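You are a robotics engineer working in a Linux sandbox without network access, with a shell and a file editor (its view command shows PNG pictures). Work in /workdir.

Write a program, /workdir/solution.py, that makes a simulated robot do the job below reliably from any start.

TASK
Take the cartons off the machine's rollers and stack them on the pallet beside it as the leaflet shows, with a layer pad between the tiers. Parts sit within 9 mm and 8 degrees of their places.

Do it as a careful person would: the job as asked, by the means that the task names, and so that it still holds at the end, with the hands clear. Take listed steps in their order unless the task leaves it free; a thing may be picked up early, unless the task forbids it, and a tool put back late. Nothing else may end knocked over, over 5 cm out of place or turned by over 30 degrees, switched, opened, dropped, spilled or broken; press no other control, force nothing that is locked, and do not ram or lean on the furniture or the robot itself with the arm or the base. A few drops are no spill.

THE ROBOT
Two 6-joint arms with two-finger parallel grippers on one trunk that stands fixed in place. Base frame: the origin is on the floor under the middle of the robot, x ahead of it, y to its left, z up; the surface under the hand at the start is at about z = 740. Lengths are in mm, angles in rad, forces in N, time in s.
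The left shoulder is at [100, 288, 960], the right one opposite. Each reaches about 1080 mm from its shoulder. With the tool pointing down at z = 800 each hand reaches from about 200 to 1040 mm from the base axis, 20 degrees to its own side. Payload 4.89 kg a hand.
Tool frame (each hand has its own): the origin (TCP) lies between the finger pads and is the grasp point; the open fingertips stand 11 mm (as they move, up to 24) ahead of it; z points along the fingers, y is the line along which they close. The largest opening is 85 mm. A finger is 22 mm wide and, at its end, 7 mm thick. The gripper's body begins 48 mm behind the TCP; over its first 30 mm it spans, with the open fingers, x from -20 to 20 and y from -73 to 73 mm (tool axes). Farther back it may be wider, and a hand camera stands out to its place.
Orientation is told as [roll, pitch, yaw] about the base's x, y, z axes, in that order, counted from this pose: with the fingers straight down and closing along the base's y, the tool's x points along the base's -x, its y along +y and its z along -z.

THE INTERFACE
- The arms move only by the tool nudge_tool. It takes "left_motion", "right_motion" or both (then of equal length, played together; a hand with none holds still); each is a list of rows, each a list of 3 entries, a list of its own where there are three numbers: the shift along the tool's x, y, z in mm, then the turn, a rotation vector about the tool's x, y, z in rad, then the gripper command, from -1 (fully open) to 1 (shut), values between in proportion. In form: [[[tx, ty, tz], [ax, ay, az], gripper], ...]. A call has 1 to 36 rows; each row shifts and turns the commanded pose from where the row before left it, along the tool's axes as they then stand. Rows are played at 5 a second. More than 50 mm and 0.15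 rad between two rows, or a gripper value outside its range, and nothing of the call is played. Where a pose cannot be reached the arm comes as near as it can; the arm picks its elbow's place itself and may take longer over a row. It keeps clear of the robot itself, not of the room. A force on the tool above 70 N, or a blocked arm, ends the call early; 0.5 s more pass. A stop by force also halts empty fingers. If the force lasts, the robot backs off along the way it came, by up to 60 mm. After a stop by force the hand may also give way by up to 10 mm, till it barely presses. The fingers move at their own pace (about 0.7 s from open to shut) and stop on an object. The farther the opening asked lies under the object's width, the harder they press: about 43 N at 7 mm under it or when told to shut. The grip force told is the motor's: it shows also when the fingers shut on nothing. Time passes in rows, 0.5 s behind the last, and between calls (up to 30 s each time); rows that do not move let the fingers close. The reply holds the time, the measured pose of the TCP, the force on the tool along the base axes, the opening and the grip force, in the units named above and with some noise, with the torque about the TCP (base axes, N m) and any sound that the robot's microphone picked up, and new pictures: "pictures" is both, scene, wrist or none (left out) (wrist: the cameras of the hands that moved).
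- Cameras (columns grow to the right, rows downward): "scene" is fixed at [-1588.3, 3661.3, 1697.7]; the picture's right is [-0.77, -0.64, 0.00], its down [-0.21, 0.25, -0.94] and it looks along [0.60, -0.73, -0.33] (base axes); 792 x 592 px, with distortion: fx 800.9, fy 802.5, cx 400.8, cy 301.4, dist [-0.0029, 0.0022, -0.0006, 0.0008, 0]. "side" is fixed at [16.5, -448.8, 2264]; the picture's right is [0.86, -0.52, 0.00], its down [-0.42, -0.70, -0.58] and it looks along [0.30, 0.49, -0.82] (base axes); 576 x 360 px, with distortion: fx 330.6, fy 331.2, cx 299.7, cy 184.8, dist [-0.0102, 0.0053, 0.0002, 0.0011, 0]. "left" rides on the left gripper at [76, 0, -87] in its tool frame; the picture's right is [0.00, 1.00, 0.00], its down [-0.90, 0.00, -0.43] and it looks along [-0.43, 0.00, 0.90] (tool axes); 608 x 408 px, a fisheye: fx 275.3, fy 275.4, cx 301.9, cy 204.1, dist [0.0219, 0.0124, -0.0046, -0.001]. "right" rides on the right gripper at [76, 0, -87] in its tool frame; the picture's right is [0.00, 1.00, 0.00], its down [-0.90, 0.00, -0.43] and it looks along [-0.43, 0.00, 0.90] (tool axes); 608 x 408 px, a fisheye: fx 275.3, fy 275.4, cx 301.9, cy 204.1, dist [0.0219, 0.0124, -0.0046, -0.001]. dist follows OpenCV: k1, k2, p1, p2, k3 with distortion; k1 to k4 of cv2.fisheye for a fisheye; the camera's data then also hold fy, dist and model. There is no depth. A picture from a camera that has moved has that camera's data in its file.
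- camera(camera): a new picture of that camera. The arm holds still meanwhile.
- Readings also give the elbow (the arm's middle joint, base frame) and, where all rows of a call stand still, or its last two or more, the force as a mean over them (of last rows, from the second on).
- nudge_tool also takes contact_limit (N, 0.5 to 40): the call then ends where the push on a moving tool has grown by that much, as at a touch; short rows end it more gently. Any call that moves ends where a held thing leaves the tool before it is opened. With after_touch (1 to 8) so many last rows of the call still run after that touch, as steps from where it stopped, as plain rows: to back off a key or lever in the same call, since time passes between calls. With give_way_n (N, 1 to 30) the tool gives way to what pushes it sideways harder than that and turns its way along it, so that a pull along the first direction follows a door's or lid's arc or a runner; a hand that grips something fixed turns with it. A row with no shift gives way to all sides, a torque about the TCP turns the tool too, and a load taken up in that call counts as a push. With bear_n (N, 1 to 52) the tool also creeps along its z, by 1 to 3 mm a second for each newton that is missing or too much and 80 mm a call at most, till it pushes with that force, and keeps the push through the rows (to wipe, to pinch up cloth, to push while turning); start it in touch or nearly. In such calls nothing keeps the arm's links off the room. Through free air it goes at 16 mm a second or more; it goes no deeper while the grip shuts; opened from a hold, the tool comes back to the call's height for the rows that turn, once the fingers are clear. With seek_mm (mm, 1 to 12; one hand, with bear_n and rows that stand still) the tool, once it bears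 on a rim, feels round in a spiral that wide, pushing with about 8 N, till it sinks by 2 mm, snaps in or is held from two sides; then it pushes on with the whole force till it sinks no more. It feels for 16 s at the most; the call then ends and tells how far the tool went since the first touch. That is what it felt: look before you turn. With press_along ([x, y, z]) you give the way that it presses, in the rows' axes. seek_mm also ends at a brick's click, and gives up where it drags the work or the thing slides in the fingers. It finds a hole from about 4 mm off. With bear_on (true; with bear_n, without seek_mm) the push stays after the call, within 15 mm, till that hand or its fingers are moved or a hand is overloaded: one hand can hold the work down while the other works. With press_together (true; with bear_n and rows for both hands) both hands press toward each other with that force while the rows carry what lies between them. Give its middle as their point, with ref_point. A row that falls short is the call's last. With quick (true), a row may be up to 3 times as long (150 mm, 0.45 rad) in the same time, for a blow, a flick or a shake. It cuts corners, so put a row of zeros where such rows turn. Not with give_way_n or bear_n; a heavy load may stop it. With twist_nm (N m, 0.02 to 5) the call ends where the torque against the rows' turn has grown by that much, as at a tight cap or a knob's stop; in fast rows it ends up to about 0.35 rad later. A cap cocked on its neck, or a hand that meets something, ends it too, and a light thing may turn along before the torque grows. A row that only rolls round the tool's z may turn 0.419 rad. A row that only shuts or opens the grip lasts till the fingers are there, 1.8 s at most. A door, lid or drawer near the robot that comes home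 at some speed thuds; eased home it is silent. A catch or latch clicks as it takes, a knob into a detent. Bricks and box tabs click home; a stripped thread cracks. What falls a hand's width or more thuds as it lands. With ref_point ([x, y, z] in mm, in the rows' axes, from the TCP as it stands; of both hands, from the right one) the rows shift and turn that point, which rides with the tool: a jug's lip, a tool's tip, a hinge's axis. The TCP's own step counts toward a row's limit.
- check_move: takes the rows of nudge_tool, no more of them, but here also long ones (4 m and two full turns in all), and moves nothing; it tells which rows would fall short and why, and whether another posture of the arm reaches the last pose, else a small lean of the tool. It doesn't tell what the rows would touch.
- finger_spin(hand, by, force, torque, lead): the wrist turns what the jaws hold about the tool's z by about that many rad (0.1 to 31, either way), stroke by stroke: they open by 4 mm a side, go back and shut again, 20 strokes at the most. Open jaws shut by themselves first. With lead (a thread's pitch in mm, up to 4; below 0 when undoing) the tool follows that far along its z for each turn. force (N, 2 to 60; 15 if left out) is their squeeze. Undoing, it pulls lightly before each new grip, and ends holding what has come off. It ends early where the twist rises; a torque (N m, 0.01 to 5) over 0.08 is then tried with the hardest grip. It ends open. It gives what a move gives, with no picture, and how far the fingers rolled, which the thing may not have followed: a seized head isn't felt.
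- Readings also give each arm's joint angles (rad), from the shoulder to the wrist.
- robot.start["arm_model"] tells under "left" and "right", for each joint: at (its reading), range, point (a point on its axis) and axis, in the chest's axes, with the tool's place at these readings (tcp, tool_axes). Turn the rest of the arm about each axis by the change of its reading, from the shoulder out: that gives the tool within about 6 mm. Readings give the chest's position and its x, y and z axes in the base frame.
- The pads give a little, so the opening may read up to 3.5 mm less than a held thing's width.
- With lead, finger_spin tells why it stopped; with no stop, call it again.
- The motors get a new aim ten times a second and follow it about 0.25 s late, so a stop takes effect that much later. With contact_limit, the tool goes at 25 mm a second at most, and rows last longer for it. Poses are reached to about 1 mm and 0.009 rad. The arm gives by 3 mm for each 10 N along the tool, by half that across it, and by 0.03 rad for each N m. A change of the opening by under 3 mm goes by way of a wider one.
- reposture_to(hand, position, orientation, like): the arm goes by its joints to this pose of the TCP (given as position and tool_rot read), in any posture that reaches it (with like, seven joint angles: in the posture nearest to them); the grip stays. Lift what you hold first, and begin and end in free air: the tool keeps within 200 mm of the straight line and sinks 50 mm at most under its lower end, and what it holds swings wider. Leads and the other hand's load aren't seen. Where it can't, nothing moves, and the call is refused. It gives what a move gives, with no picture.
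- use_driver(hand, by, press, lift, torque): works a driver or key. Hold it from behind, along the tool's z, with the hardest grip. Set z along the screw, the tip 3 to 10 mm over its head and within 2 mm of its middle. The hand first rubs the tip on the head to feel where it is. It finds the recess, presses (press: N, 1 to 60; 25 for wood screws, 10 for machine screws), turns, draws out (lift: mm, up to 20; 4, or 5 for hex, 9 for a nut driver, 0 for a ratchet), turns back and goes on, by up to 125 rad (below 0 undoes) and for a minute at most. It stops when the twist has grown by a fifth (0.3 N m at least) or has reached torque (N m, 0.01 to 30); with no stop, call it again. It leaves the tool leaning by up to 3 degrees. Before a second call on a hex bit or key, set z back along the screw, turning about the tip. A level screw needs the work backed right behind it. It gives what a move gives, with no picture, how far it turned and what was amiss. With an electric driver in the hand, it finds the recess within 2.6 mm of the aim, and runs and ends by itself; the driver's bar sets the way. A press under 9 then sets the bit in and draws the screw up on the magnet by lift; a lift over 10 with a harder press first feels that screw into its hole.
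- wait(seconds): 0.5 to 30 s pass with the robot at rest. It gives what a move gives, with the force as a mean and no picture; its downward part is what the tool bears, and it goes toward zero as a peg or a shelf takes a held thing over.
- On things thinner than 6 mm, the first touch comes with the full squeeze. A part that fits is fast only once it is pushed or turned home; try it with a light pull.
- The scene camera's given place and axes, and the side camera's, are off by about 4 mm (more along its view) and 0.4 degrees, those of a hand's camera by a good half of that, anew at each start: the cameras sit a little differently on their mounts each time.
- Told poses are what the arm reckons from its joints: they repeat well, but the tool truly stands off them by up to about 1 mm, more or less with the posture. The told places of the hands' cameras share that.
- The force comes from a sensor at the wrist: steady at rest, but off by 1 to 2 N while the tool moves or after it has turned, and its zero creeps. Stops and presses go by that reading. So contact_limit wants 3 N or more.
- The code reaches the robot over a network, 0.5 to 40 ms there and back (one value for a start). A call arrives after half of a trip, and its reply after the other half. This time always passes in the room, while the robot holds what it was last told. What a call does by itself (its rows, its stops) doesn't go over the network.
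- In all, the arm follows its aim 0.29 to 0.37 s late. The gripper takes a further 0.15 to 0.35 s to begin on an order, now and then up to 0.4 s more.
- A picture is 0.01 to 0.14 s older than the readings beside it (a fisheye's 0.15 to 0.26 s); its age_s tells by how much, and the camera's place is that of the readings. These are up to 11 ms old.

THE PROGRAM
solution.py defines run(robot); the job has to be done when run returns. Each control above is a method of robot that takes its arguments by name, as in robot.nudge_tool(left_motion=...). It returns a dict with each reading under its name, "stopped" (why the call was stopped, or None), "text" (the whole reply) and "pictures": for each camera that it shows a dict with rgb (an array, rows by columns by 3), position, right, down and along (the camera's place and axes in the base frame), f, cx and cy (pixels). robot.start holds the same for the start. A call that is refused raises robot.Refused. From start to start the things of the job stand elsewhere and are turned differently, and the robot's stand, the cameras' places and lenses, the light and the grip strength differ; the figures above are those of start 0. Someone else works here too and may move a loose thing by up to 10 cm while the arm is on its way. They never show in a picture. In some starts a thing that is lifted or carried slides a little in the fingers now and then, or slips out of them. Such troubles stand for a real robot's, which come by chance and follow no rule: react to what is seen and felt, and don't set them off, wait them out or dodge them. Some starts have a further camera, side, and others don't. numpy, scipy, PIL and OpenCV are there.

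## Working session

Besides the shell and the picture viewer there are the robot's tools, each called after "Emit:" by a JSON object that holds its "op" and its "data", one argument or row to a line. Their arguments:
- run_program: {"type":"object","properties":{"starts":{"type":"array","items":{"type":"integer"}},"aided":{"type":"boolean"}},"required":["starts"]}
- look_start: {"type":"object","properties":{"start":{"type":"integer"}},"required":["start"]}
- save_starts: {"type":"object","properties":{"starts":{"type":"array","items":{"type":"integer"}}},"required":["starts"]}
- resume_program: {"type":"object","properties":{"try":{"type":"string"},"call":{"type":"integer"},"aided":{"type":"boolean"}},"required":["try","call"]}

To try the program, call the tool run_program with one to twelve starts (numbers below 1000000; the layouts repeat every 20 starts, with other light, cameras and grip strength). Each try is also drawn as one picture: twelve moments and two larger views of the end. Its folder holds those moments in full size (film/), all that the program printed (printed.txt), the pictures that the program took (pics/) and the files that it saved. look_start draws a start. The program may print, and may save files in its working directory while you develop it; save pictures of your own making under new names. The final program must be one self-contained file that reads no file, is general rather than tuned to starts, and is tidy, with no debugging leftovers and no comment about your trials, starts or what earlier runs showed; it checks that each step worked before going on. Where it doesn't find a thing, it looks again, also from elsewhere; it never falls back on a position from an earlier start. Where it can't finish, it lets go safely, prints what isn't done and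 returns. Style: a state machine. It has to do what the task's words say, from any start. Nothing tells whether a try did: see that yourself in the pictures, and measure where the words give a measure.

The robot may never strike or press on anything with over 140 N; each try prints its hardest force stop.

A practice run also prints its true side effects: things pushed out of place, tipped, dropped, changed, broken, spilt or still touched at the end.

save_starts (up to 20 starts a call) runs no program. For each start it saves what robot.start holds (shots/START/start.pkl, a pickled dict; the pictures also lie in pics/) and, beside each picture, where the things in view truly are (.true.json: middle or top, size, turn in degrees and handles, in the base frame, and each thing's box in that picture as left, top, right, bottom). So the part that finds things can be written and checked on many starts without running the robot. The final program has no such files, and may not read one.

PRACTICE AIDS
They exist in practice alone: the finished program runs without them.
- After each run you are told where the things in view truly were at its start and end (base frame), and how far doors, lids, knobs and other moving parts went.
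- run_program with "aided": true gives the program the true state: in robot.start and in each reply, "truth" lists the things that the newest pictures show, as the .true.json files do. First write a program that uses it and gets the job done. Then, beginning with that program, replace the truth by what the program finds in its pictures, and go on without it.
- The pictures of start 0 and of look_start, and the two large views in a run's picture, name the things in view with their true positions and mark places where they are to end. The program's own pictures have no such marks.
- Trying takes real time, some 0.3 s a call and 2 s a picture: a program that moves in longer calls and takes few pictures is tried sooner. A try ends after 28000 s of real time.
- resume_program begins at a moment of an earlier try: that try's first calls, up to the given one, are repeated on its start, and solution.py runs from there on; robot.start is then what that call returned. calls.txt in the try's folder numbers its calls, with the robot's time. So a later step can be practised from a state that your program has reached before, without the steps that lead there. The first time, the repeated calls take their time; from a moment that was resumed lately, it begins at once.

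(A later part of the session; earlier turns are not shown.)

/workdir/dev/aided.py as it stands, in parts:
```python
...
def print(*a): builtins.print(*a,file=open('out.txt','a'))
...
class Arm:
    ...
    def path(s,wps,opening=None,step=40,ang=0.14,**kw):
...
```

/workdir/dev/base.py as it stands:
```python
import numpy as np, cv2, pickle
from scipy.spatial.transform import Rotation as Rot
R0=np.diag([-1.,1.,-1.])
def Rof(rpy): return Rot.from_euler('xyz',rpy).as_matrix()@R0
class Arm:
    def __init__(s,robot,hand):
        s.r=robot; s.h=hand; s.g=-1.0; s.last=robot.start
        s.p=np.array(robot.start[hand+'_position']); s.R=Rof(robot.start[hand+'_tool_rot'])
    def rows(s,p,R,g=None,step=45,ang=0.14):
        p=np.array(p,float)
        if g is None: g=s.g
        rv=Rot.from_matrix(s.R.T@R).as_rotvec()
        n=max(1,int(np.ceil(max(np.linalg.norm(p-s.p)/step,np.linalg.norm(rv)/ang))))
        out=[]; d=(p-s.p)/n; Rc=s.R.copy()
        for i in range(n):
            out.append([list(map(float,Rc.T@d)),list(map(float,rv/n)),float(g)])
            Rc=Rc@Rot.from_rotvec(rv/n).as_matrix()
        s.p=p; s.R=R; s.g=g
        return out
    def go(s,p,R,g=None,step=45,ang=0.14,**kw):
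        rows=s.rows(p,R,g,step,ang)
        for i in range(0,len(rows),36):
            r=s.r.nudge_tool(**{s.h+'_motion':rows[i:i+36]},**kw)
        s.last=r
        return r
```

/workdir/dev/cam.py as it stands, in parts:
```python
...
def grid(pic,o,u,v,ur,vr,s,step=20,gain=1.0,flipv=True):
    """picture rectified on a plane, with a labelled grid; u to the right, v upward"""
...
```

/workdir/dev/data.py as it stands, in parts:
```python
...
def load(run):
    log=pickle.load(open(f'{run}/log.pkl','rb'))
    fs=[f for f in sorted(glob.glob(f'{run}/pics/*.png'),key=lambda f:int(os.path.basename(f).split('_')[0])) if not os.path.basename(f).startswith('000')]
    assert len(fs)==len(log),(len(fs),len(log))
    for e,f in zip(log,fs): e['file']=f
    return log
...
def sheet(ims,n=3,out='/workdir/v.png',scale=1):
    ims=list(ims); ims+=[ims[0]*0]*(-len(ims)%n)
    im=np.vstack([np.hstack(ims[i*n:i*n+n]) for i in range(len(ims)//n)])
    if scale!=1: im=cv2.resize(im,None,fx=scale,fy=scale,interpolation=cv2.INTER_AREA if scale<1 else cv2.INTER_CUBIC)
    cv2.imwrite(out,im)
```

View /workdir/v.png

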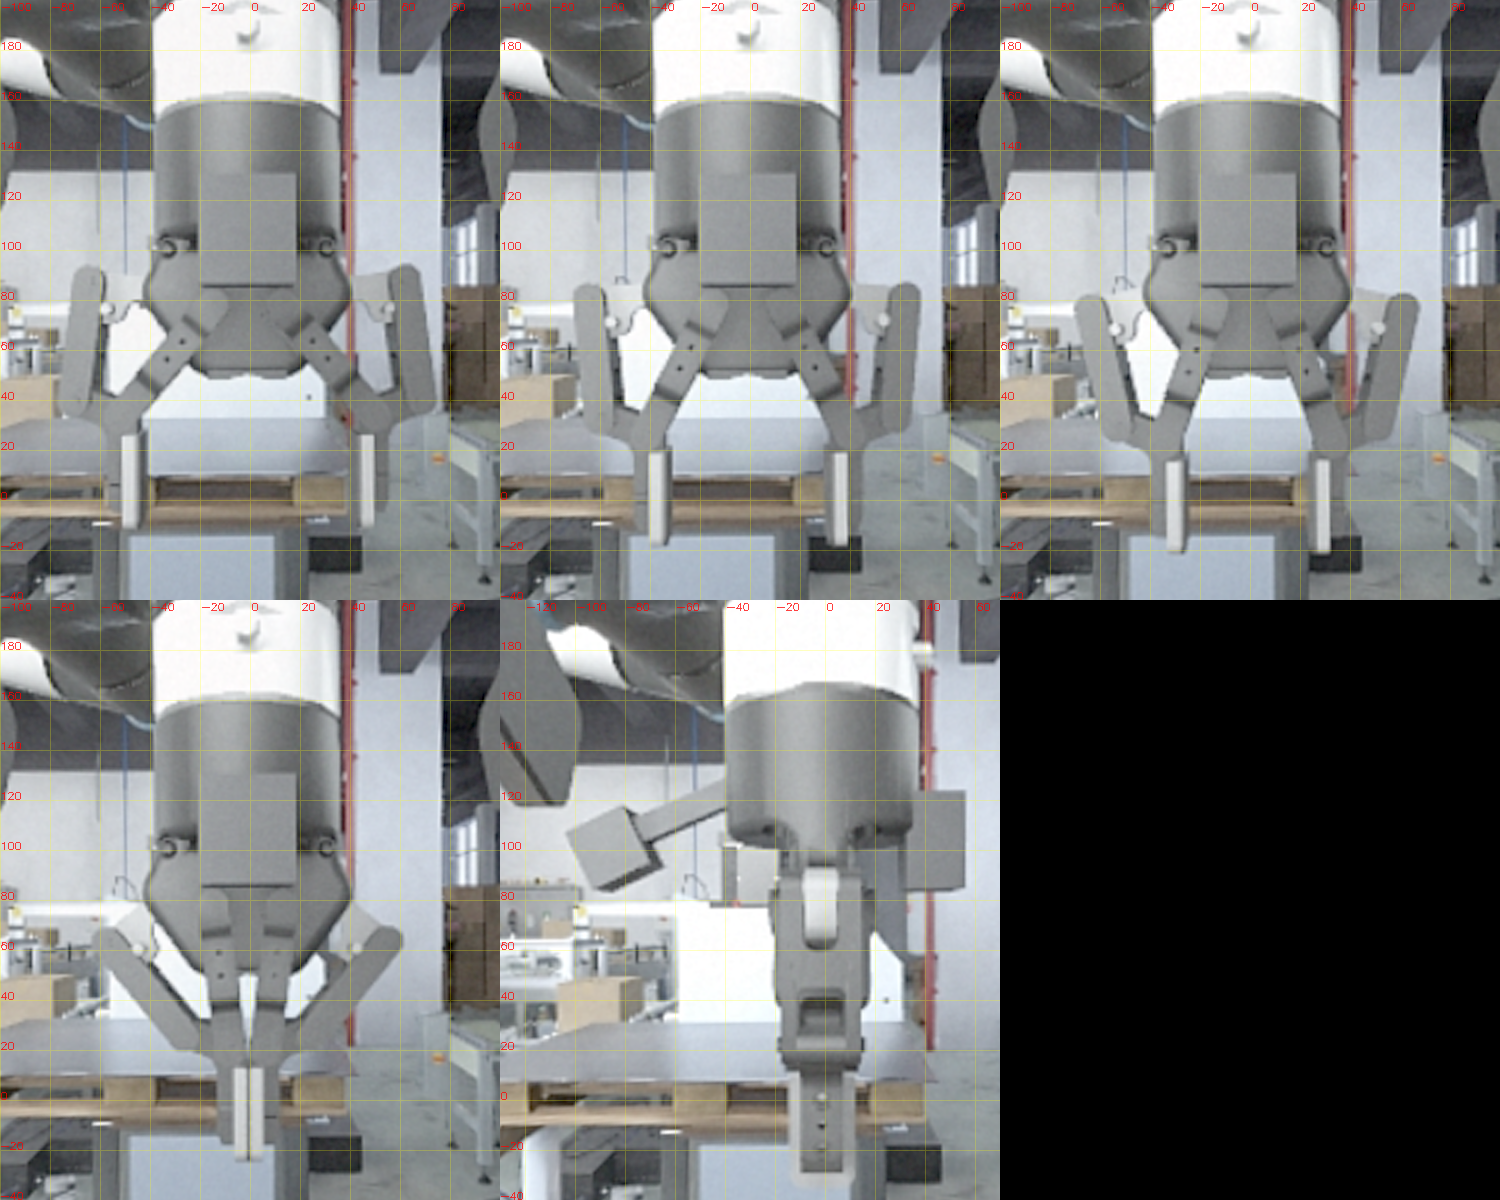

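View /workdir/v2.png

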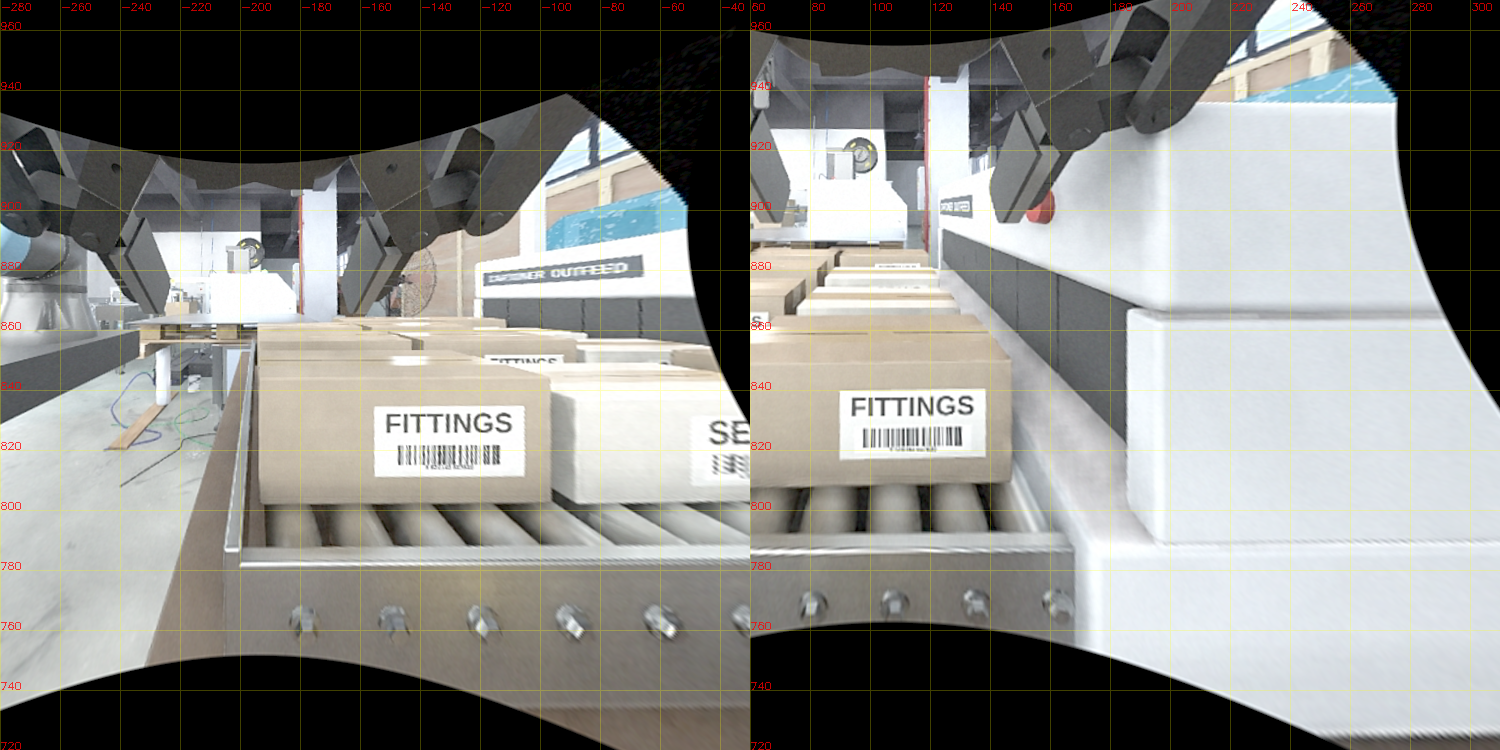

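```bash
cd /workdir; python3 - <<'E'
import sys; sys.path.insert(0,'dev')
from cam import *; from data import sheet
import pickle
P=pickle.load(open('runs/009_start5/pics.pkl','rb'))
pc=np.array([635,-132,0])
ims=[grid(P[k][0],pc+[0,0,z],[0,-1,0],[1,0,0],(-700,120),(-320,320),1.1,step=40) for k,z in(('top0',792),('top2',792),('top3',740),('top1',925))]
sheet(ims,2)
ims=[grid(P[k][0],pc+[0,y,0],[1,0,0],[0,0,1],r,(720,970),3) for k,y,r in(('stop',168,(-280,-30)),('hood2',160,(60,310)))]
sheet(ims,2,'/workdir/v2.png')
E
```

```text
(no output)
```

View /workdir/v.png

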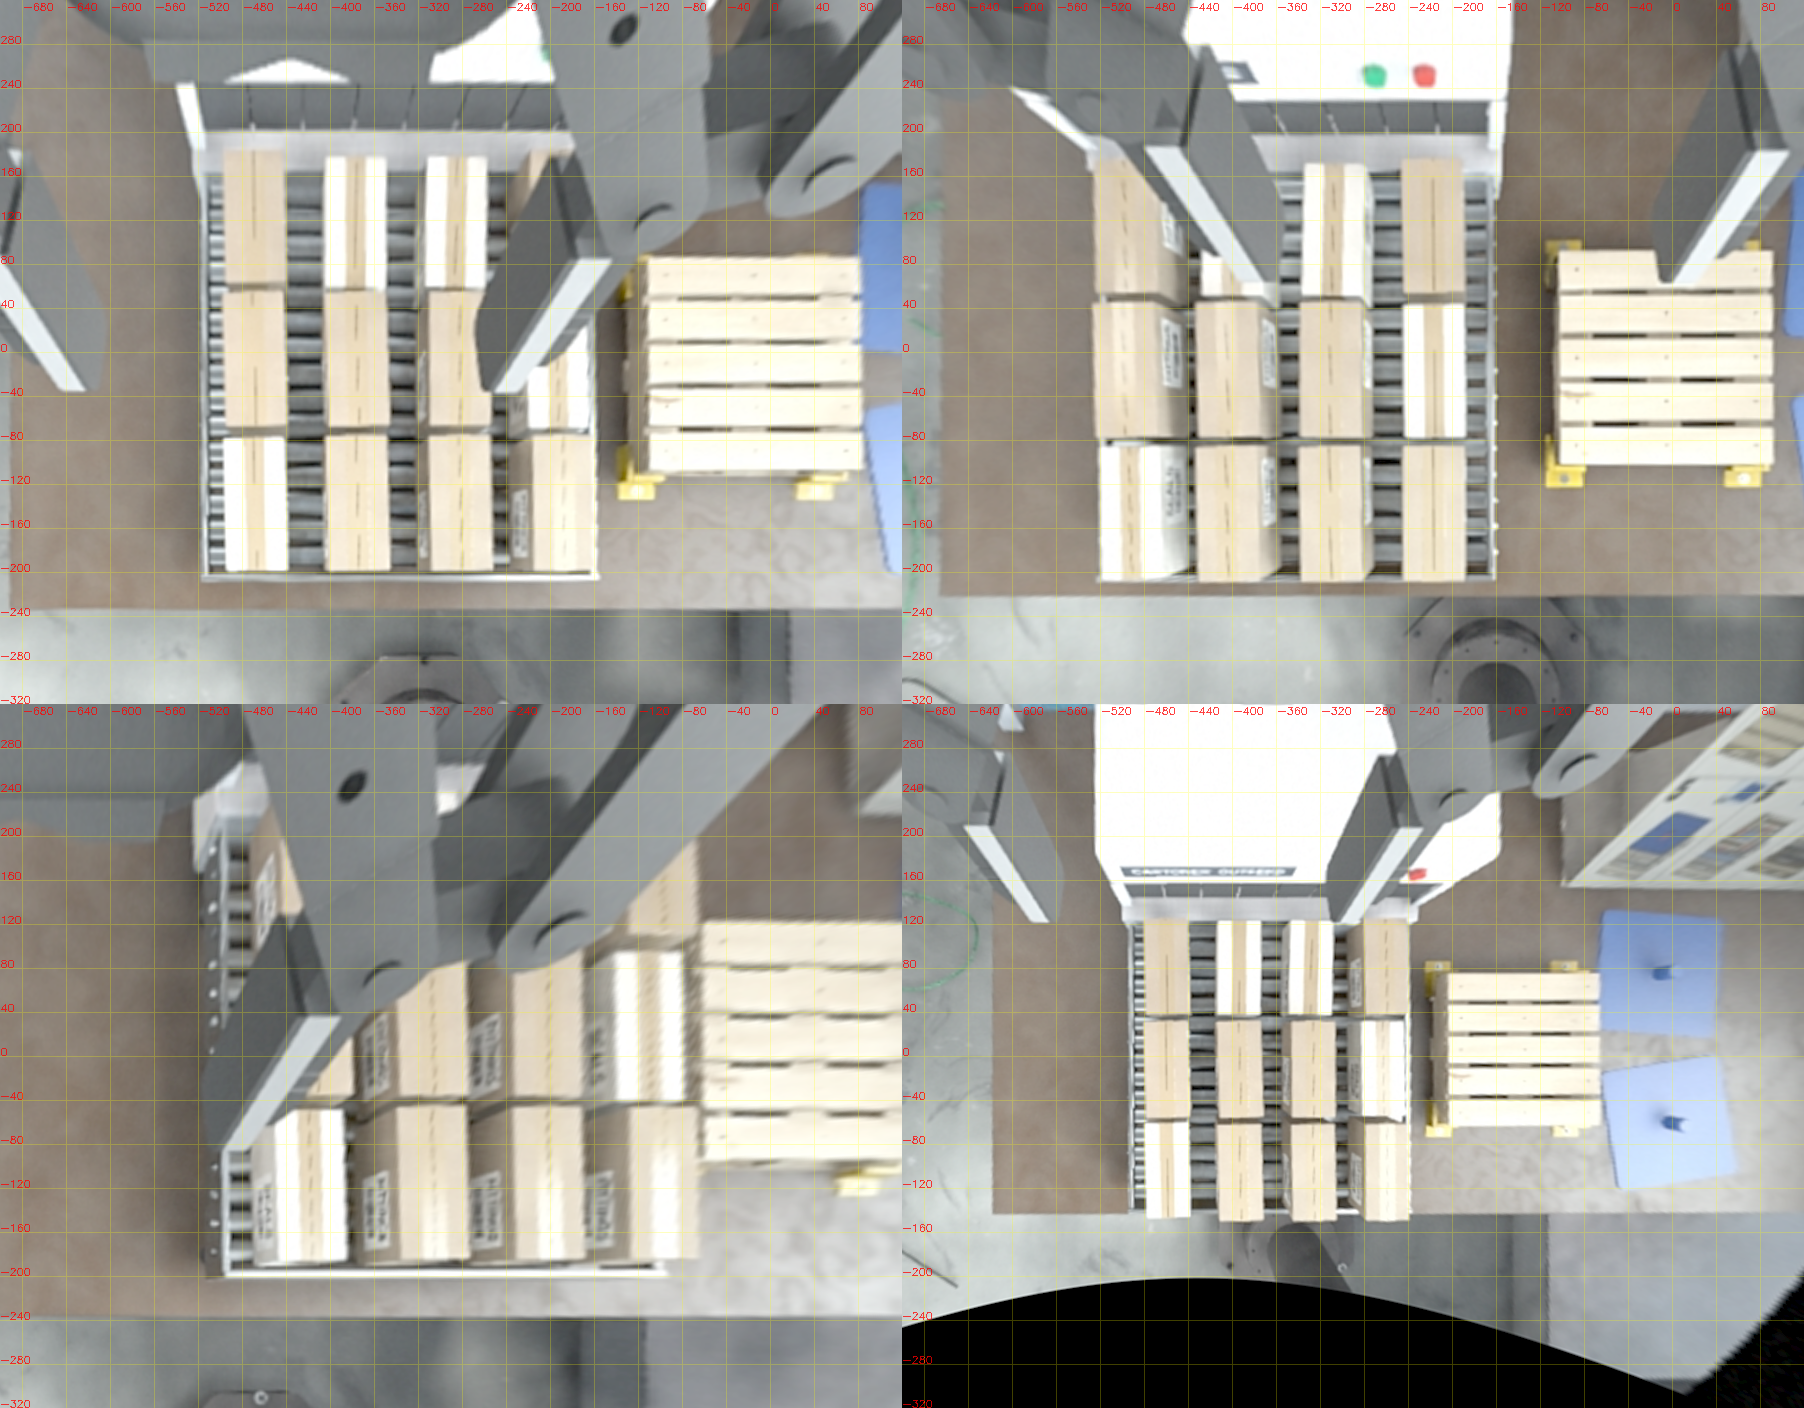

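```bash
cd /workdir
python3 - <<'E'
import pickle,re,numpy as np
for s in (0,3,9,13,14,19):
    TR=pickle.load(open(f'runs/008_start{s}/tr.pkl','rb')); o=[]
    for a,b in zip(TR,TR[1:]):
        h=b[1]
        if a[1]==h and b[2][2]-a[2][2]>40 and 10<a[3]<55 and abs(a[3]-45)>2:
            g=lambda t,k: eval(re.search(h+'_'+k+r': (.*)',t).group(1))
            o.append(f"{g(b[6],'force')[2]-g(a[6],'force')[2]:.1f}/{g(a[6],'grip_force'):.0f}/{a[3]}")
    print(s,' '.join(o))
TR=pickle.load(open(f'runs/008_start19/tr.pkl','rb'))
for r in TR:
    if 314<r[0]<322: print(r[0],[l for l in r[6].split('\n') if l.startswith(('left_f','left_m','left_j','left_tool','heard'))])
E
```

```text
0 -7.7/43/49.9 -3.9/43/49.9 -2.8/43/49.9 -2.1/43/49.9 -1.0/43/19.9 -1.5/43/49.9 -3.7/42/49.9 -3.0/42/49.9 -2.8/42/49.9 -1.9/43/19.9 -1.5/42/48.8 -1.8/41/48.8 -1.4/42/49.2 -1.4/42/48.8
3 -2.3/32/50.2 -3.7/32/50.2 -4.3/33/50.2 -2.2/32/50.2 -1.7/33/20.1 -2.2/33/50.2 -2.7/33/50.2 -2.7/32/50.2 -0.4/32/50.2 -3.4/33/50.2 -0.6/33/20.1 -1.0/33/20.1 -3.8/32/49.2 -1.1/33/49.2 -1.4/32/49.2 -1.7/32/49.2
9 -2.1/40/50.0 -2.2/39/50.0 -4.3/40/50.0 -5.9/40/50.0 -1.9/40/20.1 -2.2/40/50.0 -4.9/40/50.0 -1.2/40/20.1 -3.6/39/49.0 -3.8/39/49.3 -1.1/39/49.3 -3.1/38/49.3 -1.3/39/49.0
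13 -2.5/27/50.0 -2.7/27/50.0 -2.5/27/50.0 -2.9/26/50.0 -1.0/27/20.2 -2.8/27/50.0 -2.8/27/50.0 -2.4/27/50.0 -2.4/27/50.0 -1.0/27/20.2 -1.7/27/49.3 -1.2/27/49.3 -3.4/27/49.3 -1.5/27/49.3
14 -2.4/24/50.0 -2.6/24/50.0 -2.2/24/50.0 -2.6/23/50.0 -3.5/24/50.0 -2.3/25/20.0 0.0/24/50.0 -2.8/24/50.0 0.6/24/50.0 -2.6/24/50.0 -2.9/24/50.0 -0.9/24/20.0 -1.6/23/49.2 -1.9/24/49.2 -1.1/24/49.2 -1.5/23/49.2
19 -3.1/35/50.0 -4.2/34/50.0 -4.1/34/50.0 -3.0/34/50.0 -0.8/35/20.0 -7.4/34/50.0 -3.0/35/50.0 -3.0/34/50.0 -2.9/35/50.0 -1.3/34/20.0 -2.0/34/49.2 -1.5/34/49.2 -4.5/35/49.2 -3.9/35/49.2
315.0 ['left_tool_rot: [0.0, 0.002, 0.012]', 'left_force: [0.4, -0.2, 0.0]', 'left_moment: [0.03, 0.07, 0.01]', 'left_joint angles: [-0.429, -0.014, 0.0, 2.522, 2.506, 1.571, -0.417]']
316.9 ['left_tool_rot: [0.0, 0.002, 0.012]', 'left_force: [0.0, 0.0, 2.8]', 'left_mean force: [0.06, -0.09, 2.02]', 'left_moment: [0.01, 0.1, 0.02]', 'left_joint angles: [-0.429, -0.014, 0.0, 2.522, 2.505, 1.571, -0.417]']
318.3 ['left_tool_rot: [-0.002, -0.003, 0.021]', 'left_force: [0.6, 0.0, -1.1]', 'left_moment: [0.01, 0.07, 0.0]', 'left_joint angles: [-0.431, -0.328, 0.0, 2.3, 1.976, 1.567, -0.412]']
321.3 ['left_tool_rot: [0.004, 0.012, -1.572]', 'left_force: [-1.4, 1.0, 1.2]', 'left_moment: [0.1, -0.13, -0.04]', 'left_joint angles: [0.593, 0.316, 0.0, 1.656, 1.969, 1.583, -0.977]']
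```

```bash
cd /workdir; grep -n -E ' 31[5-8]\.' runs/008_start19/calls.txt; cat dev/base.py > solution.py; cat >> solution.py <<'E'
def run(robot):
    a=Arm(robot,'left'); a.g=1.0
    for dz in (2,2,3,3,5,5,10,10,20,20,20,40):
        r=a.go(a.p+[0,0,dz],a.R,pictures='wrist')
        print(r['left_position'],r['left_force'],r['left_opening'],[(t['centre'],t['tilt']) for t in r['truth'] if t['centre'][1]>400])
E
```

```text
247:247 315.0 s nudge_tool
248:248 316.9 s nudge_tool
249:249 316.9 s camera
250:250 318.3 s nudge_tool
```

Emit:
{"op": "resume_program", "data": {
  "try": "008_start19",
  "call": 248,
  "aided": true
}}

```text
start 19: the program ran to its end; ended at 327 s after 12 calls; force stops 0; side effects: tier3 carton1 is still touched; picture: runs/010_start19/film.png
truly, at the start (base frame, mm): small brown carton middle [397.0, 182.0, 816.0], turned 0.0 degrees; small brown carton middle [633.0, 182.0, 816.0], turned 1.0 degrees; small brown carton middle [515.0, 434.0, 816.0], turned 1.0 degrees; small brown carton middle [397.0, 350.0, 816.0], turned 1.0 degrees; layer pad middle [436.0, -263.0, 751.0], turned 179.0 degrees; small brown carton middle [633.0, 434.0, 816.0], turned 1.0 degrees; small brown carton middle [515.0, 350.0, 816.0], turned 1.0 degrees; small brown carton middle [397.0, 266.0, 816.0], turned 1.0 degrees; small brown carton middle [515.0, 266.0, 816.0], turned 0.0 degrees; layer pad middle [664.0, -320.0, 751.0], turned 85.0 degrees; small white carton middle [397.0, 434.0, 812.0], turned 1.0 degrees; small white carton middle [515.0, 182.0, 812.0], turned 1.0 degrees; small white carton middle [633.0, 350.0, 812.0], turned 0.0 degrees; small white carton middle [633.0, 266.0, 812.0], turned -1.0 degrees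; small pallet middle [535.0, -32.0, 759.0], turned -90.0 degrees; leaflet middle [888.0, -236.0, 873.0], turned -91.0 degrees
truly, at the end (base frame, mm): small brown carton middle [509.0, -90.0, 802.0], turned 0.0 degrees; small brown carton middle [592.0, -59.0, 802.0], turned -90.0 degrees; small brown carton middle [509.0, 24.0, 853.0], turned 0.0 degrees; small brown carton middle [562.0, -89.0, 853.0], turned 0.0 degrees; layer pad middle [535.0, -32.0, 837.0], turned -180.0 degrees; small brown carton middle [478.0, -59.0, 853.0], turned -90.0 degrees; small brown carton middle [592.0, -5.0, 853.0], turned -90.0 degrees; small brown carton middle [562.0, 25.0, 802.0], turned 0.0 degrees; small brown carton middle [478.0, -5.0, 802.0], turned -90.0 degrees; layer pad middle [534.0, -32.0, 888.0], turned 90.0 degrees; small white carton middle [398.0, 434.0, 945.0], turned 1.0 degrees; small white carton middle [508.0, -89.0, 900.0], turned -1.0 degrees; small white carton middle [563.0, 25.0, 900.0], turned 0.0 degrees; small white carton middle [591.0, -59.0, 900.0], turned -90.0 degrees
[412.0, 433.8, 827.8] [0.7, -0.4, -0.4] 49.2 [([397.0, 433.0, 813.0], 0)]
[412.0, 433.8, 830.3] [0.7, -0.3, -0.7] 49.2 [([397.0, 433.0, 815.0], 0)]
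[411.9, 434.1, 833.3] [-0.1, -0.4, -0.2] 50.0 [([398.0, 434.0, 812.0], 0)]
[412.0, 433.8, 836.5] [-0.2, -0.4, -1.5] 48.8 [([398.0, 434.0, 815.0], 0)]
[412.0, 433.9, 841.1] [0.7, 0.0, -1.8] 48.8 [([398.0, 433.0, 819.0], 0)]
[411.9, 433.8, 846.6] [0.6, -1.3, -1.2] 48.8 [([398.0, 434.0, 825.0], 0)]
[412.5, 433.9, 856.3] [-0.3, -0.6, -1.3] 48.8 [([398.0, 434.0, 835.0], 0)]
[412.2, 433.9, 866.7] [0.3, -0.7, -1.4] 48.8 [([398.0, 433.0, 845.0], 0)]
[411.9, 433.5, 886.1] [-0.1, -0.4, -1.4] 48.8 [([397.0, 433.0, 864.0], 0)]
[411.6, 433.8, 906.5] [0.2, -1.3, -0.8] 48.8 [([397.0, 433.0, 885.0], 0)]
[411.9, 433.7, 926.8] [0.4, -0.3, -1.7] 48.8 [([397.0, 433.0, 905.0], 0)]
[412.1, 433.8, 966.4] [0.7, -0.6, -0.8] 48.8 [([398.0, 434.0, 945.0], 0)]
```

```bash
cd /workdir
python3 - <<'E'
import sys; sys.path.insert(0,'dev')
from cam import *; from data import *
import pickle
P=pickle.load(open('runs/005_start4/pics.pkl','rb'))
L=load('runs/008_start13')
e=[e for e in L if e['tag']=='pallet'][2]
ims=[grid(pic(e),[585,-32,778],[0,-1,0],[1,0,0],(-125,125),(-125,125),3,step=20)]
ims+=[grid(P[0][0],[597,82,840],[0,-1,0],[1,0,0],(-62,63),(-62,63),6,step=10)]
e=[e for e in L if e['tag']=='padpre'][0]
ims+=[grid(pic(e),[478,-305,743],[0,-1,0],[1,0,0],(-125,125),(-125,125),3,step=20)]
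Q=pickle.load(open('runs/009_start5/pics.pkl','rb'))
ims+=[grid(Q['stop'][0],[497,57,816],[1,0,0],[0,0,1],(-62,63),(-62,63),6,step=10)]
sheet(ims,2)
E
```

```text
(no output)
```

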